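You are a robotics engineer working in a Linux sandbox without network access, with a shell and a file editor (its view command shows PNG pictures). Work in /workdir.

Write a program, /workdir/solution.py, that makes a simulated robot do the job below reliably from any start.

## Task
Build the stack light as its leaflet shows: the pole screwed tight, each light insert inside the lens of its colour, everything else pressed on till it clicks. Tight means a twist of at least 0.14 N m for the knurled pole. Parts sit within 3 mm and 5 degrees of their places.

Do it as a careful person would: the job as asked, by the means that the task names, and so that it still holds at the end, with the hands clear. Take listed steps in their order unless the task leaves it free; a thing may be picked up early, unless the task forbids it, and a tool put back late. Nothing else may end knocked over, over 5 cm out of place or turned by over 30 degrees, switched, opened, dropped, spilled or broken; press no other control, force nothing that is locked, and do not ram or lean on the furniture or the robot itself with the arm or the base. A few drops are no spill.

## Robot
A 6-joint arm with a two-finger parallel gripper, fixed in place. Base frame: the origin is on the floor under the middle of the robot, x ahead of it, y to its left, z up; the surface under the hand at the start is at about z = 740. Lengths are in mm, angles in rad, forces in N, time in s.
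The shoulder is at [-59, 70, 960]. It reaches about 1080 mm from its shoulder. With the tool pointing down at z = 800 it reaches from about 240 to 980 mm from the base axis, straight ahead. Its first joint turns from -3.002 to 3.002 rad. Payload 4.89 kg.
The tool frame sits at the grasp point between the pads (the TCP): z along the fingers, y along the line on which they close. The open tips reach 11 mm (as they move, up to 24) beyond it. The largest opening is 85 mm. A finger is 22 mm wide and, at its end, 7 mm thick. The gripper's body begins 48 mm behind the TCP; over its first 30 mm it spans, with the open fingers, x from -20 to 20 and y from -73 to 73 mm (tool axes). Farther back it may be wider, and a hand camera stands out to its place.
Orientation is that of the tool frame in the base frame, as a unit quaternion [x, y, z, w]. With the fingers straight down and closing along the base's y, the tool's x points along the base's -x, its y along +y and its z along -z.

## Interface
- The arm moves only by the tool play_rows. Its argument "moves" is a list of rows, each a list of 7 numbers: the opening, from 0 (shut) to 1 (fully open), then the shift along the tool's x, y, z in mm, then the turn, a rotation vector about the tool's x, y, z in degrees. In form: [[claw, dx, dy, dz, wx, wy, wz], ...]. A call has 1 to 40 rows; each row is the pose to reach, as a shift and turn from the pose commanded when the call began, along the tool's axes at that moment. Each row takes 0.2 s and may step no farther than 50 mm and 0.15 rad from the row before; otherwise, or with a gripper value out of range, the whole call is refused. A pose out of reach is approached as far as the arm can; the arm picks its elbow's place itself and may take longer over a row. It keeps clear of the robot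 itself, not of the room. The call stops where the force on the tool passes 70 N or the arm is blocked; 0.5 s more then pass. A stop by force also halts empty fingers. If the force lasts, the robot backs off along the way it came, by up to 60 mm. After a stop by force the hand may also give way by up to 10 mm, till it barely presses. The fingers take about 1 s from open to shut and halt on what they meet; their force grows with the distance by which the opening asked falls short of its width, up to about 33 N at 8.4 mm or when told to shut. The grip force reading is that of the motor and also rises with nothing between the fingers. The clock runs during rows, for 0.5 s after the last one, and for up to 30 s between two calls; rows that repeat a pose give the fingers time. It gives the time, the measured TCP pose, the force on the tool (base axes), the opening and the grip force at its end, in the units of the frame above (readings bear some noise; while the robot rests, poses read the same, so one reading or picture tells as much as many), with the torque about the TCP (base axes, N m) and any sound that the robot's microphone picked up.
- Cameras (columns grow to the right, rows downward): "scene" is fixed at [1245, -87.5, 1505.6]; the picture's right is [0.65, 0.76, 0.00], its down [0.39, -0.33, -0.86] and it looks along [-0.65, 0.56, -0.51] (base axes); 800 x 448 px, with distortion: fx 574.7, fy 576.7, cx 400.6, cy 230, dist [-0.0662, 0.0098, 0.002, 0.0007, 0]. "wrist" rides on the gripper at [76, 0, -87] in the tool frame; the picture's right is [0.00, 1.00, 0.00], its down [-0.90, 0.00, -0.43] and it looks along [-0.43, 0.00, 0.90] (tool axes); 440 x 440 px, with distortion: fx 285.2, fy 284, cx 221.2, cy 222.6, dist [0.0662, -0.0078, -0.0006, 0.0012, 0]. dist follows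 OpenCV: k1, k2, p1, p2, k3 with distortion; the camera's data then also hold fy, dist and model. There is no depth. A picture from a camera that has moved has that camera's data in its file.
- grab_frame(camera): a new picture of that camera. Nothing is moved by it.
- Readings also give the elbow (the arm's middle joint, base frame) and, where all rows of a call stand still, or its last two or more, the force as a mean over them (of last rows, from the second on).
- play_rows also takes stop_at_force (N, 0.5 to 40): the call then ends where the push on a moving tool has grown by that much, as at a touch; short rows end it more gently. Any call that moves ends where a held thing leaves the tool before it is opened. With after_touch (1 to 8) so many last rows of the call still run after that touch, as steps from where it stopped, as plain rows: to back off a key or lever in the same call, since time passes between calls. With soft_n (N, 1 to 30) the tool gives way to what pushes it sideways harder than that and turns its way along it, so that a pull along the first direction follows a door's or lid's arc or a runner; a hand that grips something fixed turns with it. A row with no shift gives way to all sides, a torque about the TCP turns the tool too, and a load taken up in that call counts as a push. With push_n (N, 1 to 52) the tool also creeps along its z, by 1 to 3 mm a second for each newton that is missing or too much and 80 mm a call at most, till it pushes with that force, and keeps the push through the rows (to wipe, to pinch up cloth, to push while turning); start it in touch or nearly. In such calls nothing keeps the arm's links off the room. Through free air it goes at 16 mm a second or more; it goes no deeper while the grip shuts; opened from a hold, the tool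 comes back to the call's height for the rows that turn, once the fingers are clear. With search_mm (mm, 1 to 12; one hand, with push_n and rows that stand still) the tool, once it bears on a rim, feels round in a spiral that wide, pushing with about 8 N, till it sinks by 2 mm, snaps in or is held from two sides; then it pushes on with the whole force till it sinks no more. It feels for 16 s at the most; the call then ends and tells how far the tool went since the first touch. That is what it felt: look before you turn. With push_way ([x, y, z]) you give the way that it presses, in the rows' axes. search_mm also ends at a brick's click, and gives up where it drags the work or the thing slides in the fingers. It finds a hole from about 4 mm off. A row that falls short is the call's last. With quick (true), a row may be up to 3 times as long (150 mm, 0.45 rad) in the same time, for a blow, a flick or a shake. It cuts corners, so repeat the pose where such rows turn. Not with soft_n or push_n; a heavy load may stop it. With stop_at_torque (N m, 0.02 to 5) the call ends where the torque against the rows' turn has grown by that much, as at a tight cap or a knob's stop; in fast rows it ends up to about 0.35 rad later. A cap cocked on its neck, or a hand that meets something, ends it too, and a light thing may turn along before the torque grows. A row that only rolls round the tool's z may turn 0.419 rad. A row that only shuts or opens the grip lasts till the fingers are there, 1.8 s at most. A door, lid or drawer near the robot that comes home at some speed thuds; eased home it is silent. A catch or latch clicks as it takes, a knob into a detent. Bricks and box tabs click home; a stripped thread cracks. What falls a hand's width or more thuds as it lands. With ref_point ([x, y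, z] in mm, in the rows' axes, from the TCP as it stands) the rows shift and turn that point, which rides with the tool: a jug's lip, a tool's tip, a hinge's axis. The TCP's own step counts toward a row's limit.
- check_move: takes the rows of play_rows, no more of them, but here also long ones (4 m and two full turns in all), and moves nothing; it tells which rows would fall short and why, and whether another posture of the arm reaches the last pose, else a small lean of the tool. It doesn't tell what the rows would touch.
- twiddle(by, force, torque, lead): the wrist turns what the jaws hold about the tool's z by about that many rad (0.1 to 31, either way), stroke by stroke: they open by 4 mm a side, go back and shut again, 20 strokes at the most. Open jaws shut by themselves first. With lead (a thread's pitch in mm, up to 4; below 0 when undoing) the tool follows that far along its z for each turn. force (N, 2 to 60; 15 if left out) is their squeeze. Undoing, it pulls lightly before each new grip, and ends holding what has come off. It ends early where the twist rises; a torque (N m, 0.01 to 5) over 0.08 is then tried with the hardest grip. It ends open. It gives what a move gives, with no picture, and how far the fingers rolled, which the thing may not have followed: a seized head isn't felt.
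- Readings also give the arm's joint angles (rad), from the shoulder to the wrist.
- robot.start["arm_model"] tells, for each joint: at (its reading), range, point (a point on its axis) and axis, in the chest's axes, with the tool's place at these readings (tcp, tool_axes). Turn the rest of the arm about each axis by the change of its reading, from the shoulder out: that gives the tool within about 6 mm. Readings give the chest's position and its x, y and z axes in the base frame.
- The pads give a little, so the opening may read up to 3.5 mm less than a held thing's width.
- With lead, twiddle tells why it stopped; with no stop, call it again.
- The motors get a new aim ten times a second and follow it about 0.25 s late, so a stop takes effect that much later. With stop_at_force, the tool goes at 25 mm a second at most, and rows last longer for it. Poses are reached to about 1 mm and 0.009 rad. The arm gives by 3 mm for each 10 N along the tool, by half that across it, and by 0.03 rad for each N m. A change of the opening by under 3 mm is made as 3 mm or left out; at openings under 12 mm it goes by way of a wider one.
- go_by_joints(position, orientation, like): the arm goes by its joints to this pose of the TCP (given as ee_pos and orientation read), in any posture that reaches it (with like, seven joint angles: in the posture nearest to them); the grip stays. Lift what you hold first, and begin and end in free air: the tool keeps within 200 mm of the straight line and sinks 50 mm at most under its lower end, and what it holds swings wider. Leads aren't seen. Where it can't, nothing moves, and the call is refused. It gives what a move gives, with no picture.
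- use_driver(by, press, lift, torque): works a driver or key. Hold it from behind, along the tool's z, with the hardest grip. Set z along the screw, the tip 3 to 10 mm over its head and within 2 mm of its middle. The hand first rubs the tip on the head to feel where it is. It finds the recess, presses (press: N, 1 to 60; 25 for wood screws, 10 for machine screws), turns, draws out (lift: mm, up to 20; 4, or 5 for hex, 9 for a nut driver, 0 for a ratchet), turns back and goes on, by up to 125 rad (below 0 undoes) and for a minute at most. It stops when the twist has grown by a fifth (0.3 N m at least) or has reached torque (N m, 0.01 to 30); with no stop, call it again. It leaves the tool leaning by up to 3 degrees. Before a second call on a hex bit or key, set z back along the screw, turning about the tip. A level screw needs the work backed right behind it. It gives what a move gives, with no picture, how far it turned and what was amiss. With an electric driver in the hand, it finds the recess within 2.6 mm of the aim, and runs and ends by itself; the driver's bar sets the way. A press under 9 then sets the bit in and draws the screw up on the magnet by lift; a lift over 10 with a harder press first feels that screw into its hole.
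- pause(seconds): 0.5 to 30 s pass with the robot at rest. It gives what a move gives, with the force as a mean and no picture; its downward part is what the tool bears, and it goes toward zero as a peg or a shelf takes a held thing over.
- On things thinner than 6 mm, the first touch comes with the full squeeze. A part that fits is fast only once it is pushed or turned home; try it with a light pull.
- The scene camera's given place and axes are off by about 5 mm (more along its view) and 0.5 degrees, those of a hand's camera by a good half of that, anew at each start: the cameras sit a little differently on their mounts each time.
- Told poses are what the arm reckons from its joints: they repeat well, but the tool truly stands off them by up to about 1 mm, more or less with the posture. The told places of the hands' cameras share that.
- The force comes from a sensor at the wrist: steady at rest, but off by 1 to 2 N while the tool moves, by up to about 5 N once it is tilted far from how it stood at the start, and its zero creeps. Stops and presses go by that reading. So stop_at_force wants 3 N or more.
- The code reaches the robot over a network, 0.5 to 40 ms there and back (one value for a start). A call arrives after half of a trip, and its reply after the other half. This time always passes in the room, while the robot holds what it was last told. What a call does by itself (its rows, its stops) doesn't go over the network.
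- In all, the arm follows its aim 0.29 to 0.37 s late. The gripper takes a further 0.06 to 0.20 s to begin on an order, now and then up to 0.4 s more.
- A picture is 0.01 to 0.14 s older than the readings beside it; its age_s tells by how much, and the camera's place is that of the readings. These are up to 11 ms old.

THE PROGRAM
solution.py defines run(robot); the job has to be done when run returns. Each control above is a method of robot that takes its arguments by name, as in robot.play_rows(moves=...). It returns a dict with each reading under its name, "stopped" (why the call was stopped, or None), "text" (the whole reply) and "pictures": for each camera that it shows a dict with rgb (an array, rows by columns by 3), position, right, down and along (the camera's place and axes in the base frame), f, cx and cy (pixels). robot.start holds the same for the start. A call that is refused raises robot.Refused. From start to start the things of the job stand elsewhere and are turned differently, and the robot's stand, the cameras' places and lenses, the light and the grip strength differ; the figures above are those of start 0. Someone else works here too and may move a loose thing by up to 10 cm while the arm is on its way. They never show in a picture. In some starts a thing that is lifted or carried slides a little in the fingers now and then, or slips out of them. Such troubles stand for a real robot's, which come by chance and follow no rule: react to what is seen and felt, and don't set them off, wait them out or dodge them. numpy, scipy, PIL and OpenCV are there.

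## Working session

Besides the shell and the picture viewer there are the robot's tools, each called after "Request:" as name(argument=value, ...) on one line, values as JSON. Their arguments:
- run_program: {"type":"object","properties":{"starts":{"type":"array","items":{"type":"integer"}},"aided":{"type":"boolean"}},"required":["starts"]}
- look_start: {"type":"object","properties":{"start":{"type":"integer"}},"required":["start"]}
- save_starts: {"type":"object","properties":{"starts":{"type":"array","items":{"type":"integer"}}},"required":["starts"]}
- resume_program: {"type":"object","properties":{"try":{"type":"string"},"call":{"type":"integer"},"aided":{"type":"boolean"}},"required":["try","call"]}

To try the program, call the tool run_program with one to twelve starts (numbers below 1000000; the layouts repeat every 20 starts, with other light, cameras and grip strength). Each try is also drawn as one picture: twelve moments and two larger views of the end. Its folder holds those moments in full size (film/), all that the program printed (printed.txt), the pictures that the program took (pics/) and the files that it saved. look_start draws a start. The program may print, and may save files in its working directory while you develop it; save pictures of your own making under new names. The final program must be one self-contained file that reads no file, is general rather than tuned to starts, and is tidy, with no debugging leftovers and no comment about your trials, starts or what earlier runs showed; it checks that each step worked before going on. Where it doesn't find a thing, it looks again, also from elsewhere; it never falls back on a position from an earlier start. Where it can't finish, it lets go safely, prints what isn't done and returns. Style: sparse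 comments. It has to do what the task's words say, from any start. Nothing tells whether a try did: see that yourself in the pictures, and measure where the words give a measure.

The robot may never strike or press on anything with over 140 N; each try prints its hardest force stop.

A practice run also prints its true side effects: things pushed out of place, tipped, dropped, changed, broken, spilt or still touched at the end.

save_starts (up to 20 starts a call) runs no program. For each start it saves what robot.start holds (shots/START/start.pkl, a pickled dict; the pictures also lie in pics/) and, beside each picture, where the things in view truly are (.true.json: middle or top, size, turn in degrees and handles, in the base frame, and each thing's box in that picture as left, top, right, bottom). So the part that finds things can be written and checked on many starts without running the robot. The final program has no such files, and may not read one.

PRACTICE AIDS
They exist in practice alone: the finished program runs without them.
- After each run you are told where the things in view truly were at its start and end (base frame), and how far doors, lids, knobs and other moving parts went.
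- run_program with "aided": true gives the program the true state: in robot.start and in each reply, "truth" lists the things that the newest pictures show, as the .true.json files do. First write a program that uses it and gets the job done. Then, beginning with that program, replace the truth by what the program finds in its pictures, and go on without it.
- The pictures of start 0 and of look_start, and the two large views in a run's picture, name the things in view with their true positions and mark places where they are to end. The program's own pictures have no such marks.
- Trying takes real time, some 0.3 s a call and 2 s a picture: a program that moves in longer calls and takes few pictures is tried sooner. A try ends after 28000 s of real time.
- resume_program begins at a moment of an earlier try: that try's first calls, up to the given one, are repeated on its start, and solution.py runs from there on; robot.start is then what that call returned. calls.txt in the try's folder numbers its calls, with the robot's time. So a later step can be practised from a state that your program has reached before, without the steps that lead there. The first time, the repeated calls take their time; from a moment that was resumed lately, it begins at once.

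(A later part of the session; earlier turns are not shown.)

```bash
cd /workdir; cat dev/src/04_bench.py
```

```text
# ------------------------------------------------------------------ the bench

CELL = 4.0
MAP_CORNER = np.array([-720.0, -520.0])
CLUTTER = 56.0              # the height allowed for whatever stands where no bare bench was seen
DEPTH = 350.0               # the arm stays within this distance behind the foot


class Bench:
    """What stands where. Bench coordinates start at the foot, with y toward the leaflet."""

    def __init__(self, foot, leaflet):
        self.foot, self.leaflet = foot, leaflet
        self.floor = foot.centre[2] - FOOT.length / 2
        self.origin = np.r_[foot.centre[:2], self.floor]
        self.axes = foot.axes
        self.loose, self.stack = {}, []
        xs, ys = np.meshgrid(*(np.arange(c, -c, CELL) for c in MAP_CORNER), indexing="ij")
        self.cells = self.point(xs, ys)
        self.bare, self.covered, self.strange = (np.zeros(xs.shape, bool) for _ in range(3))
        self.room = np.zeros(xs.shape)
        self.lane = np.zeros(len(xs))

    def point(self, x, y, z=0.0):
        return self.origin + np.stack(np.broadcast_arrays(x, y, z), -1) @ self.axes.T

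    def fixed_solids(self):
        return [solid for part in (self.foot, *self.stack) for solid in part.solids()]

    def seat(self, kind):
        """The part as it sits when it is home on the stack."""
        carrier = [part for part in (self.foot, *self.stack) if not part.kind.inner][-1]
        return resting(kind, self.origin, carrier.centre[2] + carrier.kind.length / 2 - kind.sink)

    def top(self):
        return max(part.centre[2] + part.kind.length / 2 for part in (self.foot, *self.stack))

    def within(self, point):
        """Whether a loose part could be at this place."""
        x, y, _ = (point - self.origin) @ self.axes
        across, back = self.from_leaflet(point)
        return abs(x) < 520 and -420 < y < 400 and (back < 0 or abs(across) > LEAFLET[0]) and np.hypot(x, y) > 30

    def from_foot(self, point):
        return np.linalg.norm((point - self.origin)[:2])

    def props(self, part):
        """By how much the foot's plate holds the part's two ends off the bench."""
        ends = part.centre + np.outer([-1, 1], part.axis) * (part.kind.length / 2 - 4)
        return (PLATE[2] + 1) * (np.abs((ends - self.origin) @ self.axes)[:, :2] < PLATE[:2]).all(1)

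    def propped(self, part, view):
        """The part that this view shows, raised and tipped as far as it rests on the foot's plate."""
        flat = resting(part.kind, part.centre, self.floor, part.rest, heading_of(part.axis))

        def raised(lift):
            return replace(flat, centre=view.on_level(view.project(part.centre), flat.centre[2] + lift))

        lower, upper = self.props(raised(PLATE[2] / 2))
        tip = np.cross(flat.axis, UP) * (upper - lower) / part.kind.length
        return raised((lower + upper) / 2).moved(spin=tip)

    def cell(self, points):
        at = np.round((((points - self.origin) @ self.axes)[..., :2] - MAP_CORNER) / CELL).astype(int)
        return tuple(np.moveaxis(at.clip(0, np.array(self.room.shape) - 1), -1, 0))

    def vacant(self, point):
        """Whether a part could have come to this place since the bench was mapped."""
        return self.within(point) and self.room[self.cell(point)] > 6

    def from_leaflet(self, points):
        offset = points[..., :2] - self.leaflet[:2]
        return [offset @ level(self.leaflet[2] + a)[:2] for a in (0, np.pi / 2)]

    def unhidden(self, view, part):
        """The view without the things that stand between the camera and this part."""
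        def away(thing):
            return np.linalg.norm((thing.centre - view.position)[:2])

        nearer = [p for p in (self.foot, *self.stack, *self.loose.values())
                  if p.kind is not part.kind and away(p) < away(part) - 5]
        return view.without([solid for p in nearer for solid in p.solids()[p.kind is FOOT:]])

    def free_spots(self, ignore):
        """Places on the bare bench, and how much room each has."""
        spots = self.cells[::5, ::5].reshape(-1, 3)
        x, y, _ = ((spots - self.origin) @ self.axes).T
        spots = spots[(np.abs(x) < 330) & (y > -290) & (np.hypot(x, y) > 125)]
        return spots, self.distance(spots + 4 * UP, ignore)

    def note(self, view):
        """Adds what this view shows of the bench top to the map."""
        uv = view.project(self.cells)
        known = view.cover(self.fixed_solids() + [s for part in self.loose.values() for s in part.solids()],
                           int(2 + 5 * view.scale(view.on_level(view.middle, self.floor))))
        ray = self.cells - view.position
        seen = (sample(view.open, uv) > 0.9) & (ray @ view.axes[:, 2] > 30) & (np.linalg.norm(ray, axis=-1) < 800)
        bare = sample(view.shows["bare"], uv) > 0.5
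        known = sample(known.astype(np.float32), uv) > 0.5
        self.bare |= seen & bare & ~known
        self.covered |= seen & known
        self.strange |= seen & ~bare & ~known
        for part in self.loose.values():
            self.strange &= part.distance(self.cells + UP * (part.centre[2] - self.floor)) > 8
        blocked = ndimage.binary_opening(~self.bare & (self.strange | ~self.covered), np.ones((2, 2)))
        blocked[[0, -1]] = blocked[:, [0, -1]] = True
        self.room = CELL * np.maximum(ndimage.distance_transform_edt(~blocked) - 0.5, 0)
        x, y = np.meshgrid(*(np.arange(c, -c, CELL) for c in MAP_CORNER), indexing="ij", sparse=True)
        walled = (blocked[:, (y[0] > 240) & (y[0] < 300)].mean(1) > 0.5) & (np.abs(x[:, 0]) > 380)
        self.lane = CELL * ndimage.distance_transform_edt(~walled) - 30

    def distance(self, points, ignore=None):
        """From these points to the nearest thing that stands on the bench."""
        x, y, z = np.moveaxis((points - self.origin) @ self.axes, -1, 0)
        i, j = self.cell(points)
        run, rise = unit(LEAFLET[1:])
        across, back = self.from_leaflet(points)
        gaps = [outside(self.room[i, j], z - CLUTTER), DEPTH - y,
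                np.max([np.abs(across) - LEAFLET[0], z * run - back * rise, z - LEAFLET[2]], 0) - 4,
                np.max([self.lane[i], z * run - (y - 185) * rise, z - LEAFLET[2]], 0),
                outside(np.abs(x) - PLATE[0], np.abs(y) - PLATE[1], z - PLATE[2]) - 1]
        parts = [self.foot, *self.stack, *self.loose.values()]
        return np.min(gaps + [part.distance(points) for part in parts if part.kind is not ignore], 0)


class Planner:
    """Poses and ways that keep the hand, its load and the links clear of things."""

    def __init__(self, linkage, bench):
        self.linkage, self.bench = linkage, bench
        self.barred = []        # postures that the arm failed to get to

    def clearance(self, joints, balls, ignore=None):
        """The least gap at each of these postures; below zero where there is no such posture."""
        fine = ~np.isnan(joints).any(-1)
        for posture in self.barred:
            fine &= np.abs(joints - posture).max(-1) > 0.06
        gap = np.full(fine.shape, -99.0)
        if fine.any():
            pose, links = self.linkage.place(joints[fine])
            centres = np.concatenate([pose.world(balls[:, :3]), links], -2)
            radii = np.r_[balls[:, 3], Linkage.LINK_RADII + 5]
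            floor = centres[..., 2] - self.bench.floor + np.where(radii < 9, 15, 0)
            things = (np.minimum(self.bench.distance(centres, ignore), floor) - radii).min(-1)
            own = np.linalg.norm(centres[:, :2, None] - links[:, None, :9], axis=-1).min((1, 2)) - 22 - 50
            gap[fine] = np.minimum(things, own)
        return gap

    def sweep(self, poses, shift, balls, ignore=None):
        """The least gap on the straight way from each pose by this shift, and the joints at its end."""
        joints = np.array([self.linkage.solve(poses.shifted(share * shift)) for share in (0, 0.3, 0.65, 1)])
        gap = self.clearance(joints[0], balls, ignore)
        fine = gap > 0
        gap[fine] = np.minimum(gap[fine], self.clearance(joints[1:, fine], balls, ignore).min(0))
        return np.where(np.ptp(joints[..., 5], axis=0) < 1, gap, -99), joints[-1]

    def raised(self, joints, height, inward=0.0):
        """The posture that has the tool at least this high, drawn in as far as the reach demands."""
        pose = self.linkage.place(joints)[0]
        out = unit((pose.position - self.linkage.root) * [1, 1, 0])
        for back in np.arange(inward, inward + 300, 25):
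            found = self.linkage.solve(pose.shifted(UP * max(height - pose.position[2], 0) - back * out))
            if abs(found[5] - joints[5]) < 1:
                return found
        return joints

    @staticmethod
    def hanging(joints):
        """The posture with the wrist turned so that the fingers point down."""
        return np.r_[joints[:3], joints[1] + joints[2], np.pi / 2, joints[5]]

    def trace(self, start, end, step=8.0):
        """Postures on the way between two others, close enough together to check."""
        travel = np.abs(end - start) @ [900, 900, 600, 300, 270, 100]
        return np.linspace(start, end, int(travel / step / 2) + 2)

    def way(self, start, goal, balls):
        """Postures to go through, from start to goal, by the lowest way that is clear."""
        ends = self.clearance(np.array([start, goal]), balls)
        options = [[start, goal]]
        for inward in (None, 0, 120, 250):
            for height in self.bench.floor + np.array([110, 160, 220, 290, 360, 430]):
                over = [self.raised(joints, height) for joints in (start, goal)]
                middle = [] if inward is None else [self.raised(self.hanging(np.mean(over, 0)), height, inward)]
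                options += [[start, over[0], *middle, goal], [start, *middle, over[1], goal],
                            [start, over[0], *middle, over[1], goal]]
                if inward == 0:
                    straight = [self.raised(self.hanging(joints), height) for joints in over]
                    options.append([start, over[0], *straight, over[1], goal])
        for margin in (25, 14, 7):
            for corners in options:
                joints = np.vstack([self.trace(a, b) for a, b in zip(corners, corners[1:])])
                spot = self.linkage.place(joints)[0].world(np.array([[0, 0, 0], [0, 90, -100], [90, 0, -100]]))
                need = [gap - 1 + 0.2 * np.linalg.norm(spot - spot[k], axis=-1).max(1) for gap, k in zip(ends, (0, -1))]
                if (self.clearance(joints, balls) >= np.minimum(np.min(need, 0), margin)).all():
                    return corners
        return None

    def rows(self, start, end):
        """Postures, one a row, that ease from one to another."""
        joints = self.trace(start, end, 1.0)
        poses = self.linkage.place(joints)[0]
        turns = Rotation.from_matrix(poses.axes[1:] @ np.swapaxes(poses.axes[:-1], 1, 2)).magnitude()
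        steps = np.max([np.linalg.norm(np.diff(poses.position, axis=0), axis=1) / 42, turns / 0.125,
                        np.abs(np.diff(joints, axis=0)).max(1) / 0.16], 0)
        along = np.r_[0, np.cumsum(steps)]
        count = int(along[-1]) + 3
        speed = np.minimum(np.minimum(np.arange(count), np.arange(count)[::-1]) * 0.4 + 0.3, 1)
        return joints[np.searchsorted(along, np.cumsum(speed) / speed.sum() * along[-1]).clip(0, len(along) - 1)]


# ------------------------------------------------------------------ taking and putting down

TILTS = (0.0, 0.3, -0.3, 0.57, -0.57, -0.68, 0.85, 1.0)
LIFT = 75.0
TRAVEL = np.array([2, 1.5, 1, 0.7, 0.7, 0.5])      # what each joint's turn counts


@dataclass
class Way:
    """How the hand comes at a part."""
    swing: float            # its heading, against the part's if that lies
    tilt: float
    play: float = 14.0      # by so much the open fingers are wider than the part
    margin: float = 3.0     # the least gap to other things


def ways_to(part, tight):
    if part.rest != "side":
        swings = HEADINGS
    else:
        swings = [swing + skew for swing in HEADINGS[::6] for skew in ((0, 0.26, -0.26) if tight else (0,))]
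    return [Way(swing, tilt, *((8.0, 0.5) if tight else ())) for swing in swings for tilt in TILTS]


@dataclass
class Grasp:
    pose: Pose
    held: Part              # in the tool's frame
    way: Way
    endwise: bool
    width: float
    opening: float
    cost: float

    @property
    def upright(self):
        """The tilt of the tool at which the part stands up."""
        return np.arctan2(self.held.axis[0], -self.held.axis[2])

    def tilts_for(self, rest):
        """The tilts of the tool at which the part can be put down standing ("up") or lying ("side")."""
        lying = np.pi / 2 - self.held.kind.slope
        if self.endwise:
            return [0.0] if rest == "side" else []
        tilts = self.upright + np.array([0] if rest == "up" else [lying, -lying])
        return [tilt for tilt in np.angle(np.exp(1j * tilts)) if -0.8 < tilt < 1.1]


def backed_off(axes):
    return LIFT * unit(UP - axes[..., 2])


def pinch(part, axes, endwise, floor):
    """Where the fingertips go to have most of the part's grip band well on the pads, and how well."""
    kind = part.kind
    band = np.zeros(1) if endwise else np.linspace(*kind.band, 12) - kind.length / 2
    line = part.centre + np.outer(band, part.axis)
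    offsets = box(np.arange(-14, 14.1), [0], np.arange(-10, 30, 0.5))
    tips = line.mean(0) + offsets @ axes.T
    x, _, z = np.moveaxis((line - tips[:, None]) @ axes, -1, 0)
    score = np.min([PAD[0] - np.abs(x), -z, PAD[1] + z], 0).clip(0, 7).mean(1) - 0.002 * np.abs(offsets).sum(1)
    corners = tips[:, None] + box([-PAD[0], PAD[0]], [0], [0, -PAD[1]]) @ axes.T
    lowest = part.centre[2] - kind.length / 2 + kind.band[0] if part.rest == "up" else floor + 2
    allowed = corners[..., 2].min(1) > lowest - 0.01
    if part.rest == "side" and not endwise:
        along = (corners - part.centre) @ part.axis + kind.length / 2
        allowed &= along.min(1) > 19 if kind is POLE else along[:, ::2].min(1) > 4
    best = np.where(allowed, score, -1).argmax()
    return tips[best], score[best] * allowed[best]


class Handler(Planner):
    """Chooses grasps, and places to put a part down so that it can be taken from above."""

    def grasps(self, part, ways, near):
        """The clear grasps among these, best first."""
        found, lying, floor = [], part.rest == "side", self.bench.floor + self.bench.props(part).max()
        for way in ways:
            axes = tool_axes(way.swing + lying * heading_of(part.axis), way.tilt)
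            skew = lying * np.angle(np.exp(4j * way.swing)) / 4
            endwise = lying and abs(np.sin(way.swing)) > 0.5
            width = part.kind.length if endwise else part.kind.width
            opening = width + way.play + 2 * PAD[0] * abs(skew)
            squared = part.moved(spin=skew * UP)
            tips, hold = pinch(squared, axes, endwise, floor)
            pose = Pose(tips - tip_reach(width) * axes[:, 2], axes)
            gaps, joints = self.sweep(stacked([pose, pose]), np.array([backed_off(axes), LIFT * UP]),
                                      hand_balls(opening), part.kind)
            if hold > 1 and gaps.min() > way.margin:
                cost = (12 / max(gaps.min(), 1) - 0.2 * hold + 2 * endwise + 8 * abs(skew) + abs(way.tilt)
                        + 0.8 * (way.tilt < 0) + 0.3 * np.abs(joints[0] - near) @ TRAVEL)
                found.append(Grasp(pose, pose.hold(squared), way, endwise, width, opening, cost))
        return sorted(found, key=lambda grasp: grasp.cost)

    def placings(self, grasp, rest):
        """Clear poses of the tool that put the held part down in this way, best first."""
        kind = grasp.held.kind
        spots, room = self.bench.free_spots(kind)
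        reach = np.linalg.norm((spots - self.linkage.root)[:, :2], axis=1)
        cost = (np.linalg.norm(spots - grasp.pose.position, axis=1) + np.linalg.norm(spots - self.bench.origin, axis=1)
                + 2 * np.maximum(np.abs(reach - 600) - 130, 0)) / 200 + 250 / np.clip(room, 1, 100)
        chosen = []
        for k in np.argsort(cost):
            if room[k] > kind.radius + 22 and all(np.linalg.norm(spots[k] - spots[c]) > 55 for c in chosen):
                chosen.append(k)
            if len(chosen) == 12:
                break
        centres = spots[chosen] + resting(kind, (0, 0), 0, rest).centre
        near, balls, found = self.linkage.solve(grasp.pose), hand_balls(grasp.opening), []
        for tilt in grasp.tilts_for(rest) if chosen else ():
            axes = np.broadcast_to(tool_axes(HEADINGS, tilt), (len(chosen), len(HEADINGS), 3, 3))
            poses = Pose(centres[:, None] - axes @ grasp.held.centre, axes)
            gaps, joints = self.sweep(poses, LIFT * UP, balls, kind)
            gaps = np.minimum(gaps, self.sweep(poses, backed_off(axes), balls, kind)[0])
            total = cost[chosen, None] + 20 / np.maximum(gaps, 1) + 0.3 * np.abs(joints - near) @ TRAVEL
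            found += [(total[at], poses[at]) for at in zip(*np.nonzero(gaps > 5))]
        return [pose for _, pose in sorted(found, key=lambda f: f[0])]

    def laid(self, grasp, place, rest):
        """The held part as it rests once it is let go at this place."""
        part = place.carry(grasp.held)
        return resting(part.kind, part.centre, self.bench.floor, rest, heading_of(part.axis))

    def plan(self, part, near, ways=None, depth=2, aside=False):
        """A grasp, and the place and rest to put the part down in; these are None if it can go on the stack."""
        ways = ways or ways_to(part, tight=False)
        if part.rest == "up" and not aside:
            for grasp in self.grasps(part, [way for way in ways if way.tilt == 0], near):
                return grasp, None, None
        grasps = self.grasps(part, ways, near) if depth else []
        for rest in ("up", "side")[:depth]:
            for grasp in [grasp for grasp in grasps if grasp.tilts_for(rest)][:12]:
                places = self.placings(grasp, rest)
                for place in places[:1] + places[2:60:6]:
                    if self.plan(self.laid(grasp, place, rest), self.linkage.solve(place), depth=int(rest == "side")):
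                        return grasp, place, rest
        return None

    def supposing(self, without, stack):
        """A planner for the bench without some loose parts and with more kinds on the stack."""
        bench = copy.copy(self.bench)
        bench.loose = {kind: part for kind, part in bench.loose.items() if kind not in without}
        bench.stack = list(bench.stack)
        for kind in stack:
            bench.stack.append(bench.seat(kind))
        return Handler(self.linkage, bench)

    def soon_blocked(self, near):
        """The later parts that could not be taken from beside the stack as it will be by then."""
        to_do = STEPS[len(self.bench.stack):]
        for k, kind in enumerate(to_do):
            part = self.bench.loose.get(kind)
            if k and part and self.bench.from_foot(part.centre) < 150:
                if not self.supposing(to_do[:k], to_do[:k]).plan(part, near):
                    yield kind

    def in_the_way(self, part, near):
        """The neighbours without which this part could be taken."""
        for other in self.bench.loose.values():
            if other is not part and np.linalg.norm(other.centre - part.centre) < 150:
                if self.supposing([other.kind], []).plan(part, near):
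                    yield other.kind
```

```bash
cd /workdir; cat dev/src/05_job.py
```

```text
# ------------------------------------------------------------------ the job

BENCH_HEIGHT = 740.0
STEEP, SLANTING = (0.0, 0.25, -0.25, -0.5), (-0.4, -0.2, 0.0, 0.25)     # tilts of the tool for looking, best first
LEAD = 1.5
THREAD = 6 * np.pi          # the pole is home after about this turn
TIGHT = 0.22
SAG = 20.0                  # room that is left under a carried part, in case it slides


class Worker:
    """Moves about the bench, looks at it and keeps track of the parts."""

    def __init__(self, robot):
        self.arm = Arm(robot, self.feel_load)
        self.eye = Eye(self.arm)
        self.linkage = Linkage(robot.start)
        self.bench = self.planner = None
        self.grasp = None
        self.misses = {}
        self.lost = {}          # where each part that has gone from its place was last

    def balls(self):
        if not self.grasp:
            return hand_balls(self.arm.opening)
        held = self.grasp.held
        return hand_balls(self.grasp.width, held, held.moved(-SAG * UP @ self.arm.pose.axes))

    def glide(self, end):
        arm = self.arm
        rows = Planner(self.linkage, None).rows(arm.joints, end)
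        while len(rows):
            poses = self.linkage.place(rows[:38])[0]
            count = np.argmax(np.r_[Rotation.from_matrix(arm.aim.axes.T @ poses.axes).magnitude(), 9] > 2.4)
            if not arm.follow(poses[:count]):
                if self.planner:
                    self.planner.barred.append(end)
                raise Setback(f"the arm stopped on its way ({arm.stopped})")
            rows = rows[count:]

    def go(self, goal):
        corners = self.planner.way(self.arm.joints, goal, self.balls())
        if corners is None:
            self.planner.barred.append(goal)
            raise Setback("there is no clear way")
        for end in corners[1:]:
            if np.abs(end - self.arm.joints).max() > 0.003:
                self.glide(end)

    def feel_load(self):
        arm = self.arm
        if self.grasp and ("left the tool" in str(arm.stopped) or arm.opening < self.grasp.width - 12):
            kind, self.grasp, arm.aim = self.grasp.held.kind, None, arm.pose
            self.lost[kind] = np.r_[arm.pose.position[:2], self.bench.floor]
            arm.straight(arm.pose.shifted(40 * UP))
            raise Setback(f"the {kind.name} slipped out of the fingers")

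    def go_to_see(self, target, distance, heading=None, tilts=STEEP):
        """Goes to where the camera has the target in the middle of its free field."""
        headings, tilt = np.tile(HEADINGS, len(tilts)), np.repeat(tilts, len(HEADINGS))
        axes = np.concatenate([tool_axes(HEADINGS, t) for t in tilts])
        ray = axes @ CAMERA_AXES @ unit(np.array([0, -0.12, 1]))
        joints = self.linkage.solve(Pose(target - distance * ray - axes @ CAMERA, axes))
        sight = self.bench.distance(target - np.linspace(90, distance, 8)[:, None, None] * ray).min(0)
        cost = 0.3 * np.abs(joints - self.arm.joints) @ TRAVEL + 2 * np.abs(tilt - tilts[0]) + 2 * (sight < 15)
        if heading is not None:
            cost += 3 * np.abs(np.angle(np.exp(1j * (headings - heading))))
        cost = np.where(self.planner.clearance(joints, self.balls()) > 14, cost, np.inf)
        for k in np.argsort(cost)[:4]:
            if np.isfinite(cost[k]):
                with contextlib.suppress(Setback):
                    self.go(joints[k])
                    return True
        return False

    def view_from(self, target, distance, **wishes):
        return [self.eye.shot()] if self.go_to_see(target, distance, **wishes) else []

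    def set_bench(self, foot, views, leaflet=None):
        if foot.axes[:, 1] @ (foot.centre - self.linkage.root) < 0:
            foot = foot.moved(spin=np.pi * UP)
        spans = [(25, 15, 0.08)]
        if leaflet is None:
            floor = foot.centre[2] - FOOT.length / 2
            leaflet = [*(foot.centre + 200 * foot.axes[:, 1])[:2], heading_of(foot.axes[:, 0]), floor]
            spans.insert(0, (200, 150, 0.4))
        self.bench = Bench(foot, fit_leaflet(views, leaflet, spans)[0])
        self.planner = Handler(self.linkage, self.bench)

    def spot_foot(self):
        """Finds the foot and the leaflet roughly; the arm swings aside if neither camera shows the foot."""
        def within(point):
            return 300 < np.linalg.norm((point - self.linkage.root)[:2]) < 1000

        high = Planner(self.linkage, None).raised(self.arm.joints, BENCH_HEIGHT + 340)
        for swing in (None, 0.0, -0.4, 0.4, -0.8, 0.8):
            if swing is not None:
                self.glide(high + swing * np.eye(6)[0])
            scene = View(self.arm.robot.grab_frame(camera="scene")["pictures"]["scene"])
            views = [scene] if swing is None else [scene, self.eye.shot()]
            for view in views:
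                foot = detect([view], [FOOT], BENCH_HEIGHT, within).get(FOOT)
                if foot:
                    return self.set_bench(foot, views)
        raise GiveUp("the foot was not found")

    def measure_foot(self):
        """Measures the foot and the camera's mount together; gives the views that it took."""
        rough, ahead = self.bench.foot, heading_of(self.bench.axes[:, 1])
        for side in (0, 0.9, -0.9):
            views = self.view_from(rough.centre, 340, heading=ahead + side)
            foot = detect(views, [FOOT], BENCH_HEIGHT, lambda p: np.linalg.norm(p - rough.centre) < 120).get(FOOT)
            if foot:
                break
        else:
            raise GiveUp("the wrist camera does not show the foot")
        self.set_bench(foot, views, self.bench.leaflet + np.r_[(foot.centre - rough.centre)[:2], 0, 0])
        for side, tilt, distance in ((0, 0.45, 240), (1.7, 0, 210), (0.8, -0.4, 220), (-0.6, 0, 210), (-1.9, 0, 210)):
            views += self.view_from(foot.centre, distance, heading=ahead + side, tilts=(tilt, tilt / 2, 0.2))
        foot = self.eye.calibrate(views, foot)
        views = [self.eye.placed(view, self.eye.mount) for view in views]
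        if len(views) < 4 or np.median([edge_support(view, foot)[0] for view in views]) < 0.45:
            raise GiveUp("the foot could not be measured")
        self.set_bench(foot, views, self.bench.leaflet)
        return views

    def survey(self, earlier=(), side=0.0, tilts=(0.1, 0.3, -0.15, -0.4, -0.6)):
        """Looks over the whole bench for the parts that are not yet on the stack."""
        bench, views = self.bench, []
        for x, y in ((0, -170), (-250, -130), (-250, 100), (0, 110), (250, 100), (250, -130)):
            views += self.view_from(bench.point(x, y), 380, heading=heading_of(bench.axes[:, 1]) + side, tilts=tilts)
        clear = [view.without(bench.fixed_solids()) for view in views]
        bench.loose.update(detect(clear, STEPS[len(bench.stack):], bench.floor, bench.within))
        for view in (*earlier, *views):
            bench.note(view)
        bench.leaflet = fit_leaflet(views, bench.leaflet, [(25, 15, 0.08), (8, 6, 0.03)])[0]

    def look(self, wanted=None, view=None):
        """Follows the parts that have moved; gives the kinds that the picture shows for sure."""
        bench, taken = self.bench, view or self.eye.shot()
        view = taken.with_bare(bench.foot.solids()[0])
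        sure, staying, gone = {}, {}, []
        for kind, part in bench.loose.items():
            own = bench.unhidden(view, part)
            if own.shows_part(part) > 0.6 and view.overlooks(part.centre):
                fitted = settle(part, [own])
                score = merit(fitted, [own], expected=True)
                if kind is wanted:
                    other = detect([own], [kind], bench.floor, lambda p: np.linalg.norm(p - part.centre) < 40).get(kind)
                    if other and merit(other, [own]) > 1.25 * score:
                        fitted, score = other, merit(other, [own])
                if score:
                    sure[kind] = staying[kind] = bench.propped(fitted, own)
                elif own.bare_share(part) > 0.7 and edge_support(own, part)[0] < 0.3:
                    gone.append(kind)
            if kind not in sure and judge(part, [own])[1] > 0.75:
                staying[kind] = part
        for kind in gone:
            self.lost[kind] = bench.loose.pop(kind).centre
        held = self.grasp and self.grasp.held.kind
        for kinds in (STEPS[len(bench.stack):], [wanted] if wanted and wanted not in bench.loose else []):
            rest = view.without(bench.fixed_solids()[1:] + [s for part in staying.values() for s in part.solids()])
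            unseen = [kind for kind in kinds if kind not in staying and kind is not held]
            found = detect([rest], unseen, bench.floor, lambda p: bench.vacant(p) and view.overlooks(p))
            for kind, part in found.items():
                if kind not in bench.loose or np.linalg.norm(part.centre - bench.loose[kind].centre) < 150:
                    sure[kind] = staying[kind] = bench.propped(part, rest)
        bench.loose.update(sure)
        self.lost = {kind: place for kind, place in self.lost.items() if kind not in sure}
        bench.note(taken)
        return sure

    def look_round(self, kind, place):
        """Looks at a place from up to three sides, until the part shows."""
        ahead = heading_of(self.bench.axes[:, 1])
        return any(self.go_to_see(place, distance, heading, tilts) and kind in self.look(kind)
                   for distance, heading, tilts in ((340, None, STEEP), (360, ahead + 1.3, SLANTING),
                                                    (360, ahead - 1.3, SLANTING)))

    def find(self, kind):
        """Looks for a part where it was last, round the foot, then all over the bench."""
        last = self.bench.loose[kind].centre if kind in self.bench.loose else self.lost.get(kind)
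        if last is not None and self.look_round(kind, last):
            return
        self.bench.loose.pop(kind, None)
        self.lost.pop(kind, None)
        if last is not None and 40 < self.bench.from_foot(last) < 200 and self.look_round(kind, self.bench.origin):
            return
        for side, tilts in ((1.2, STEEP), (-1.2, SLANTING), (0.0, SLANTING)):
            self.survey(side=side, tilts=tilts)
            if kind in self.bench.loose:
                return
        raise GiveUp(f"the {kind.name} was not found")

    def find_lost(self, wanted):
        """Finds the wanted part and any other that has gone from its place, as that may now be in the way."""
        while self.lost or wanted not in self.bench.loose:
            if wanted not in self.bench.loose:
                self.find(wanted)
            else:
                self.look_round(*self.lost.popitem())


class Builder(Worker):
    """Takes the parts, stands them up where needed and fits them."""

    def choose(self, kind, aside):
        part = self.bench.loose[kind]
        return (self.planner.plan(part, self.arm.joints, aside=aside)
                or self.planner.plan(part, self.arm.joints, ways_to(part, tight=True), aside=aside))

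    def approach(self, kind, aside):
        """Goes to hover before the part, until a look from there shows it where the plan has it."""
        for tries in range(6):
            self.find_lost(kind)
            plan = self.choose(kind, aside)
            if plan is None:
                self.find(kind)
                plan = self.choose(kind, aside)
            if plan is None:
                return None
            grasp, expected = plan[0], self.bench.loose[kind]
            self.arm.set_claw(grasp.opening)
            hover = self.linkage.solve(grasp.pose.shifted(backed_off(grasp.pose.axes)))
            self.go(hover)
            if kind not in self.look(kind):
                self.find(kind)
                if tries < 2:
                    continue
                self.go(hover)
            part = self.bench.loose[kind]
            moved = part.axis @ expected.axis < 0.97 or np.linalg.norm(part.centre - expected.centre) > 10
            if not moved and (tries > 1 or not self.lost):
                way = replace(grasp.way, margin=grasp.way.margin - 1.5)
                plan = self.planner.plan(part, self.arm.joints, [way], aside=aside)
                if plan:
                    return plan
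        raise Setback(f"the {kind.name} could not be approached")

    def pick(self, grasp):
        arm, kind, back = self.arm, grasp.held.kind, backed_off(grasp.pose.axes)
        arm.straight(grasp.pose.shifted(0.75 * back))
        reached = arm.straight(grasp.pose, step=4.5, stop_at_force=5)
        if reached or np.linalg.norm(arm.pose.position - grasp.pose.position) < 2.5:
            if not reached:
                arm.straight(arm.pose.shifted(1.5 * UP))
            arm.set_claw(0)
            if -4.5 < arm.opening - grasp.width < 2.5:
                self.grasp = replace(grasp, held=arm.pose.hold(grasp.pose.carry(grasp.held)))
                self.grasp.held.centre[1] = 0
                del self.bench.loose[kind]
                arm.straight(grasp.pose.shifted(LIFT * UP), step=14)
                return
            arm.set_claw(grasp.opening)
        elif self.misses.get(kind):
            self.planner.barred.append(self.linkage.solve(grasp.pose))
        self.misses[kind] = True
        arm.straight(grasp.pose.shifted(back), step=12)
        self.find(kind)
        raise Setback(f"the fingers did not get the {kind.name}")

    def check_hold(self):
        """Measures how far the part has slid down between the pads; gives the view of everything else."""
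        view, held = self.eye.shot(), self.grasp.held
        slides = np.arange(-1.4, 42, 0.7)
        poses = [held.moved(-slide * UP @ self.arm.pose.axes) for slide in slides]
        support = np.array([edge_support(view, view.tool.carry(pose))[0] for pose in poses])
        if support.max() > max(0.25, 1.3 * support[slides < 1.5].max()):
            self.grasp.held = poses[support.argmax()]
        return view.without(view.tool.carry(self.grasp.held).solids(), 8)

    def put(self, place, rest):
        arm, kind = self.arm, self.grasp.held.kind
        self.go(self.linkage.solve(place.shifted(LIFT * UP)))
        self.look(view=self.check_hold())
        if self.planner.sweep(stacked([place]), LIFT * UP, hand_balls(self.grasp.opening))[0] < 1 \
                or self.bench.distance(place.carry(self.grasp.held).centre) < kind.radius + 4:
            raise Setback(f"the place for the {kind.name} is no longer free")
        sunk = resting(kind, (0, 0), self.bench.floor, rest).centre[2] - place.carry(self.grasp.held).centre[2]
        arm.touch_down(place.shifted(sunk * UP), 10, past=8)
        self.bench.loose[kind] = self.planner.laid(self.grasp, arm.pose, rest)
        self.release(backed_off(place.axes))

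    def put_back(self):
        """Puts the held part down on any free place."""
        for rest in ("up", "side"):
            for place in self.planner.placings(self.grasp, rest)[:40:8]:
                with contextlib.suppress(Setback):
                    self.put(place, rest)
                if not self.grasp:
                    return
        raise GiveUp(f"there is no place to put the {self.grasp.held.kind.name} down")

    def take_off(self, kind):
        """Feels for a part that has stayed loose on top of the stack, and puts it down on the bench."""
        arm = self.arm
        part = self.bench.seat(kind).moved(max(4 + kind.sink - kind.band[0], 0) * UP)
        for grasp in self.planner.grasps(part, [Way(swing, 0, 80 - kind.width) for swing in HEADINGS], arm.joints)[:1]:
            arm.set_claw(grasp.opening)
            self.go(self.linkage.solve(grasp.pose.shifted(LIFT * UP)))
            arm.straight(grasp.pose, step=4.5, stop_at_force=4)
            arm.set_claw(kind.width - 7.5)      # too wide to catch the part below
            if arm.opening > arm.claw + 2.5:
                arm.set_claw(0)
                self.grasp = replace(grasp, width=min(arm.opening, kind.width))
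                del self.lost[kind]
            arm.straight(grasp.pose.shifted(LIFT * UP), step=6)
        if self.grasp:
            self.put_back()

    def release(self, away):
        self.arm.set_claw(self.grasp.opening)
        self.grasp = None
        self.arm.straight(self.arm.aim.shifted(away), step=12)

    def above_stack(self, kind):
        """Carries the held part over the stack; gives the tool's pose with the part at home, and the way down."""
        bench, held = self.bench, self.grasp.held
        seat = bench.seat(kind)
        rise = (bench.top() - seat.centre[2] + kind.length / 2 + SAG + 14) * UP
        axes = tool_axes(HEADINGS)
        gaps, joints = self.planner.sweep(Pose(seat.centre - axes @ held.centre, axes), rise,
                                          hand_balls(self.grasp.opening), bench.stack[-1].kind if bench.stack else None)
        cost = 0.3 * np.abs(joints - self.arm.joints) @ TRAVEL - 0.1 * np.minimum(gaps, 25)
        if gaps.max() < -50:
            raise GiveUp("the stack is out of reach")
        best = np.where(gaps > -50, cost, np.inf).argmin()
        self.go(joints[best])
        self.check_hold()
        axes = tool_axes(HEADINGS[best], self.grasp.upright)
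        home = Pose(seat.centre - axes @ self.grasp.held.centre, axes)
        self.arm.straight(home.shifted(rise))
        return home, rise

    def enter(self, kind, home):
        """Lowers the part onto the stack and feels for the way in; tells whether it found it."""
        arm = self.arm
        arm.touch_down(home, kind.sink + 3)
        if arm.pose.position[2] - home.position[2] < kind.sink - 3:
            return True
        for search in (4, 8):
            outcome = arm.push(8, search_mm=search)
            if arm.pose.position[2] - home.position[2] < kind.sink - (1.5 if "sank" in outcome else 3):
                return True
        return False

    def screw(self):
        """Screws the pole down and tightens it; tells whether it went all the way and took the twist."""
        arm, rolled = self.arm, 0.0
        arm.push(6)
        for _ in range(3):
            rolled += arm.call(arm.robot.twiddle, by=22, force=20, torque=TIGHT, lead=LEAD).get("fingers rolled", 0)
            if arm.stopped:
                break
        cocked = rolled < 0.6 * THREAD
        if cocked:
            arm.call(arm.robot.twiddle, by=-rolled - np.pi, force=20, lead=-LEAD)
        free = arm.twist
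        arm.set_claw(0)
        for _ in range(12):
            if not cocked and arm.twist - free < TIGHT:
                arm.rows([[0, 0, 0, 0, 0, 2]] * 3)
        arm.aim = arm.pose
        return not cocked and arm.twist - free > 0.8 * TIGHT

    def press(self):
        """Presses on the top of the stack with the shut fingertips until all of it is home; tells whether it is."""
        arm, top = self.arm, self.bench.stack[-1]
        touch = Pose(top.centre + (top.kind.length / 2 + tip_reach(0)) * UP, arm.aim.axes)
        arm.straight(touch.shifted(25 * UP), stop_at_force=5)
        arm.set_claw(0)
        for force, silent in ((top.kind.push, False), (top.kind.push + 14, True)):
            arm.touch_down(touch, 8, past=6)
            seated = arm.stopped and -2.5 < arm.pose.position[2] - touch.position[2] < top.kind.sink - 3
            if seated:
                arm.push(force)
            proud = arm.pose.position[2] - touch.position[2]
            arm.straight(touch.shifted(30 * UP), step=10)
            if not seated or proud < -2.5:
                return False
            if proud < 1.5 and arm.clicked() or proud < 0.5 and silent:
                return True
        return False

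    def mount(self, kind):
        arm, bench = self.arm, self.bench
        home, rise = self.above_stack(kind)
        arm.heard = ""
        if not self.enter(kind, home):
            arm.straight(arm.pose.shifted(rise), step=8)
            self.check_hold()
            raise Setback(f"the {kind.name} did not go in")
        if kind is POLE and not self.screw():
            arm.straight(arm.pose.shifted(rise), step=4, stop_at_force=5)
            if not arm.stopped:
                raise Setback("the pole did not take the thread")
            self.release(rise)
            raise GiveUp("the pole does not come tight")
        self.release((bench.seat(kind).centre[2] + kind.length / 2 + tip_reach(0) + 25 - arm.pose.position[2]) * UP)
        bench.stack.append(bench.seat(kind))
        if kind is not POLE and not self.press():
            bench.stack.pop()
            self.lost[kind] = bench.origin
            raise Setback(f"the {kind.name} did not click home")

    def handle(self, kind, aside=False):
        """Takes the part and puts it on the stack or, as a step toward that, on the bench."""
        if not aside and kind in self.lost and self.bench.from_foot(self.lost[kind]) < 55:
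            self.take_off(kind)
        plan = self.approach(kind, aside)
        if plan is None:
            other = None if aside else next(self.planner.in_the_way(self.bench.loose[kind], self.arm.joints), None)
            if other is None:
                raise Setback(f"there is no way to take the {kind.name}")
            return self.handle(other, aside=True)
        grasp, place, rest = plan
        self.pick(grasp)
        if place:
            self.put(place, rest)
        else:
            self.mount(kind)

    def attempt(self, kind, aside=False):
        try:
            self.handle(kind, aside)
        except Setback as trouble:
            print(f"Trying again: {trouble}.")
            if self.grasp:
                self.put_back()

    def fit(self, kind):
        for _ in range(4):
            early = next(self.planner.soon_blocked(self.arm.joints), None)
            if early is None:
                break
            self.attempt(early, aside=True)
        for _ in range(12):
            self.attempt(kind)
            if self.bench.stack and self.bench.stack[-1].kind is kind:
                return
        raise GiveUp(f"the {kind.name} could not be fitted")

    def withdraw(self):
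        """Sets down whatever is still held and takes the hand away."""
        arm = self.arm
        if self.grasp:
            arm.straight(arm.aim.shifted((self.bench.floor - arm.aim.position[2]) * UP), step=6, stop_at_force=4)
            self.release(LIFT * UP)
        if self.bench:
            self.go_to_see(np.r_[self.bench.origin[:2], self.bench.top()], 330)


def run(robot):
    builder = Builder(robot)
    try:
        builder.spot_foot()
        builder.survey(builder.measure_foot())
        for kind in STEPS:
            builder.fit(kind)
    except (GiveUp, Setback) as trouble:
        done = len(builder.bench.stack) if builder.bench else 0
        print(f"Stopped: {trouble}. Not fitted: {', '.join(kind.name for kind in STEPS[done:])}.")
    with contextlib.suppress(Setback):
        builder.withdraw()
```

```bash
cd /workdir; cat dev/hooks.py dev/dv.py dev/ed.py dev/x_drop2.py dev/trk.py dev/odd.py
```

```text
# ================= DEV HOOKS
import pickle, time, traceback
np.set_printoptions(suppress=True, precision=1, linewidth=220)
_T={}; _N=[0]; _LOG=open('log.txt','w'); _S={}
def _log(*a): print(*a,file=_LOG,flush=True)
_KNOWN={'stopped','text','time','ee_pos','orientation','ft_force','wrist_torque','opening','grasp_force','joint angles','elbow',"joints allow a turn about the tool's z of",'chest position','chest axes','truth','pictures','mean force'}
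class _Proxy:
    def __init__(s,r): s.r=r; s.Refused=r.Refused; s.start=r.start; s.n=0; s.last=r.start; pickle.dump({k:v for k,v in r.start.items() if k!='pictures'},open('start.pkl','wb'))
    def __getattr__(s,name):
        f=getattr(s.r,name)
        def g(**kw):
            o=f(**kw); s.n+=1
            for x in o.get('truth') or []: _T[x['name']]=x
            if name=='grab_frame':
                _N[0]+=1; b=_S.get('b')
                pickle.dump(dict(pic=o['pictures'][kw['camera']],cam=kw['camera'],p=np.array(s.last['ee_pos']),opening=s.last['opening'],truth=o.get('truth'),mount=b.eye.mount,
                    loose={k.name:(p.centre,p.axes,p.rest) for k,p in b.bench.loose.items()} if b.bench else {},
                    held=(b.grasp.held.kind.name,b.grasp.held.centre,b.grasp.held.axes) if b.grasp else None,
                    foot=(b.bench.foot.centre,b.bench.foot.axes) if b.bench else None,leaflet=b.bench.leaflet if b.bench else None,stack=len(b.bench.stack) if b.bench else 0),open(f'shot{_N[0]:03d}.pkl','wb'))
                _log(f'   #{s.n} shot {_N[0]}')
            else:
                s.last=o
                extra={k:v for k,v in o.items() if k not in _KNOWN}
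                opts={k:v for k,v in kw.items() if k!='moves'}
                if name!='pause' or extra:
                    _log(f'   #{s.n}',name if name!='play_rows' else f"rows{len(kw['moves'])}",opts or '','t',o['time'],'p',np.array(o['ee_pos']),'F',np.array(o.get('mean force',o['ft_force'])),'M',o['wrist_torque'],'w',o['opening'],o['grasp_force'],(o['stopped'] or '')[:70],extra or '')
                if any('leant' in k or 'pop' in str(v) or 'crack' in str(v) for k,v in extra.items()): print('!!',s.n,str(extra)[:90])
            return o
        return g
def _name(kind): return {'terminal base':'black terminal base','top cover':'black top cover'}.get(kind.name,kind.name)
def _err(p):
    t=_T.get(_name(p.kind))
    return '' if t is None else f"err {p.centre-np.array(t['centre'])} tilt {t['tilt']}"
def _d(x):
    if isinstance(x,Part): return f"<{x.kind.name} {x.rest} {x.centre} h{np.degrees(heading_of(x.axis)) if x.rest=='side' else 0:.0f} {_err(x)}>"
    if isinstance(x,Kind): return x.name
    if isinstance(x,Pose): return f"P{x.position} h{np.degrees(heading_of(x.axes[:,1])-np.pi/2):.0f} t{np.arctan2(x.axes[2,0],-x.axes[2,2]):.2f}"
    if isinstance(x,Grasp): return f"G({_d(x.pose)} w{x.width} c{x.cost:.1f})"
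    if isinstance(x,dict): return ' '.join(_d(v) for v in x.values())
    if isinstance(x,(tuple,list)): return '('+', '.join(_d(v) for v in x)+')'
    if isinstance(x,View): return 'V'
    return str(x)
def _wrap(cls,name,after=None):
    if not hasattr(cls,name): return
    f=getattr(cls,name)
    def g(s,*a,**k):
        _log(name,*[_d(x) for x in a]); t=time.process_time()
        try: r=f(s,*a,**k)
        except Exception as e: _log('  ',name,'raised',repr(e)); raise
        _log('  =',name,_d(r) if r is not None else '',after(s) if after else '',f'[{time.process_time()-t:.1f}s]'); return r
    setattr(cls,name,g)
def _held(s):
    if not s.grasp: return ''
    h=s.grasp.held; return f"{h.centre} upright {np.degrees(s.grasp.upright):.1f} {_err(s.arm.pose.carry(h))}"
for _n in 'look find approach mount put fit handle enter press screw put_back take_off'.split(): _wrap(Builder,_n)
_wrap(Builder,'pick',_held); _wrap(Builder,'check_hold',_held)
_wrap(Builder,'survey',lambda s:_d(s.bench.loose)+f' leaflet {s.bench.leaflet}')
_wrap(Builder,'measure_foot',lambda s:f'{s.bench.foot.centre.round(2).tolist()} {s.eye.mount[:3]} {np.degrees(s.eye.mount[3:]).round(2).tolist()}')
_follow=Arm.follow
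def _f(s,poses,**k):
    r=_follow(s,poses,**k); e=s.pose.position-poses.position[-1]
    if k or np.linalg.norm(e)>1.5: _log('      miss',e,np.degrees(Rotation.from_matrix(s.pose.axes@poses.axes[-1].T).as_rotvec()))
    return r
Arm.follow=_f
_init=Builder.__init__
def _i(s,r): _init(s,r); _S['b']=s
Builder.__init__=_i
_run=run
def run(robot):
    p=_Proxy(robot)
    try: _run(p)
    except Exception: traceback.print_exc(); _log(traceback.format_exc())
    b=_S['b']; print('calls',p.n,'shots',_N[0],'time',p.last['time'],'cpu',round(time.process_time()))
    if b.bench: cv2.imwrite('map.png',np.dstack([b.bench.bare,b.bench.room>0,b.bench.strange]).astype(np.uint8).transpose(1,0,2)[::-1]*255)
import glob,pickle,time,sys
for f in sorted(glob.glob('/workdir/dev/src/*.py')): exec(compile(open(f).read(),f,'exec'))
np.set_printoptions(suppress=True, precision=2, linewidth=200)
K={k.name:k for k in STEPS}; K['foot']=FOOT
def load(run,n,mount=None):
    d=glob.glob(f'/workdir/runs/{run:03d}_*')[0] if isinstance(run,int) else run
    s=pickle.load(open(f'{d}/shot{n:03d}.pkl','rb')); v=View(s['pic'])
    if s['cam']=='wrist':
        v.tool=Pose(s['p'],v.axes@CAMERA_AXES.T); m=s['mount'] if mount is None else mount
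        v=Eye.placed(v,m).without([v.tool.world(q) for q in hand_solids(s['opening'])],3)
    v.s=s; v.loose={K[k]:Part(K[k],*x) for k,x in s['loose'].items()}
    v.held=Part(K[s['held'][0]],*s['held'][1:]) if s['held'] else None
    v.foot=Part(FOOT,*s['foot']) if s['foot'] else None
    return v
def picture(v,gamma=.7): return (255*(v.rgb[...,::-1]/255)**gamma*(.6+.4*v.open[...,None])).astype(np.uint8)
def overlay(v,parts,zoom=4,pad=12,size=None,gamma=.7,im=None):
    uv=np.vstack([v.project(p.world(p.kind.hull)) for p in parts]); c=(uv.min(0)+uv.max(0))/2; h=int(np.ptp(uv,axis=0).max()/2+pad)
    if size: zoom=size/(2*h)
    M=np.array([[zoom,0,zoom*(h-c[0])],[0,zoom,zoom*(h-c[1])]]); n=size or int(2*h*zoom)
    im=cv2.warpAffine(picture(v,gamma) if im is None else im,M,(n,n),flags=cv2.INTER_CUBIC)
    for p in parts:
        P=model_edges(v,p)[0]
        for q in v.project(p.world(P))@M[:,:2].T+M[:,2]: cv2.circle(im,(int(q[0]*8),int(q[1]*8)),8,(255,0,255),-1,cv2.LINE_AA,3)
    return im
def classes(v): return (np.dstack([v.shows['table'],v.shows['metal'],v.shows['black']])*255).astype(np.uint8)
def grid(ims,cols,path='/workdir/view/a.png'):
    h=max(i.shape[0] for i in ims); w=max(i.shape[1] for i in ims)
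    W=np.zeros(((len(ims)+cols-1)//cols*h,cols*w,3),np.uint8)
    for k,im in enumerate(ims): W[(k//cols)*h:(k//cols)*h+im.shape[0],(k%cols)*w:(k%cols)*w+im.shape[1]]=im
    cv2.imwrite(path,W)
def world(run,upto=None,first=3):
    """bench and planner as they were at shot upto"""
    d=glob.glob(f'/workdir/runs/{run:03d}_*')[0] if isinstance(run,int) else run
    n=upto or len(glob.glob(d+'/shot*.pkl')); last=load(d,n)
    B=Bench(last.foot,last.s['leaflet'])
    for k in range(first,n+1):
        v=load(d,k,last.s['mount'])
        if v.s['cam']!='wrist' or v.held: continue
        nx=load(d,min(max(k+1,14),n)); B.loose=nx.loose; B.stack=[]
        for kind in STEPS[:v.s['stack']]: B.stack.append(B.seat(kind))
        B.note(v)
    B.loose=last.loose
    L=Linkage(pickle.load(open(d+'/start.pkl','rb')))
    return B,Handler(L,B),last
import glob
def sub(old,new,count=1):
    hits=[f for f in sorted(glob.glob('/workdir/dev/src/*.py'))+['/workdir/dev/hooks.py'] if old in open(f).read()]
    assert len(hits)==1,(len(hits),old[:80])
    s=open(hits[0]).read(); assert count==0 or s.count(old)==count,(s.count(old),old[:80])
    open(hits[0],'w').write(s.replace(old,new))
def span(start,end,new):
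    hits=[f for f in sorted(glob.glob('/workdir/dev/src/*.py')) if start in open(f).read()]
    assert len(hits)==1,(len(hits),start)
    s=open(hits[0]).read(); a=s.index(start); b=s.index(end,a+1) if end else len(s)
    open(hits[0],'w').write(s[:a]+new+s[b:])

import random
_R=random.Random(); _D={'done':set()}
_follow2=Arm.follow
def _f2(s,poses,**k):
    b=_S['b']
    if b.grasp and not k and not _D.get('busy') and b.grasp.held.kind not in _D['done']:
        if not _D.get('seeded'): _D['seeded']=1; _R.seed(int(abs(s.pose.position[0]*1000))+_SEED)
        r=np.linalg.norm((poses.position-b.bench.origin)[:,:2],axis=1); near=np.nonzero(r<_RAD)[0]
        if len(near) and r[-1]<10:
            g=b.grasp; _D['done'].add(g.held.kind)
            if _R.random()<_P:
                i=int(_R.choice(near)); at=poses.position[i]; _D['busy']=1
                try:
                    b.grasp=None
                    _follow2(s,poses[:i+1])
                    off=np.array([_R.gauss(0,_SIG),_R.gauss(0,_SIG),0]); s.straight(s.aim.shifted(off)); at=at+off
                    _log('DROP',g.held.kind.name,((at-b.bench.origin)@b.bench.axes).round(),'stack',len(b.bench.stack)); print('DROP',g.held.kind.name,((at-b.bench.origin)@b.bench.axes).round())
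                    s.set_claw(g.width+8); b.grasp=g; s.set_claw(0)
                finally: _D['busy']=0
                return _follow2(s,poses[i:],**k)
    return _follow2(s,poses,**k)
Arm.follow=_f2
_P,_RAD,_SIG,_SEED=0.6,45,4,0
import sys,re
d,name=sys.argv[1:3]; lo=int(sys.argv[3]) if len(sys.argv)>3 else 0; n=int(sys.argv[4]) if len(sys.argv)>4 else 60
shot=''; out=[]; cur=False
for i,l in enumerate(open(d+'/log.txt')):
    l=l.rstrip()
    m=re.search(r'#(\d+) shot (\d+)',l)
    if m: shot=f'#{m[1]}s{m[2]}'
    if re.match(r'(find|look|handle|approach|mount) \w',l): cur=name in l
    if i<lo or not cur: continue
    if re.match(r'  = (look|survey)',l):
        m=re.search(r'<'+name+r'([^>]*)>',l); out.append(f'{i} {shot} {l[4:10]} '+(m[1] if m else '-'))
    elif re.match(r'(pick|put|handle|find|mount|enter)|  = (pick|check_hold|approach|enter|press|screw)',l) or re.search('raised|thud|crack|pop',l): out.append(f'{i} '+re.sub(r' +',' ',re.sub(r' \[[0-9.]+s\]','',l))[:130])
print('\n'.join(out[:n]))
import sys,re,numpy as np
for d in sys.argv[1:]:
    L=open(d+'/log.txt').read().split('\n'); out=[]; cur=''
    for i,l in enumerate(L):
        if l.startswith('handle'): cur=l[7:].replace('light insert','ins').replace(' False','')
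        m=re.search(r'= (check_hold|pick).*upright (\S+) err \[(.*?)\] tilt (\d+)',l)
        if m:
            e=np.array(m[3].split(),float); t=int(m[4])
            if np.abs(e).max()>1.6 or not (t<3 or 87<t<100): out.append(f'{cur}: {m[1]} u{m[2]} err {e} tilt {t} (line {i})')
        if re.search(r"= press False|screw False|search_mm|enter False|thud|'pop|crack|leant|slid|^survey$|^survey [-0-9]|^put_back|left",l) or ('raised' in l and not re.match(r'\s*(handle|fit) raised',l)): out.append(f'{cur}: {l.strip()[:150]} (line {i})')
    r=[float(x) for x in re.findall(r"'fingers rolled': ([-0-9.]+)",'\n'.join(L))]
    print('==',d,'rolled',r,'snaps',sum("'snap'" in l for l in L)); 
    for o in out[:14]: print('    ',o)
```

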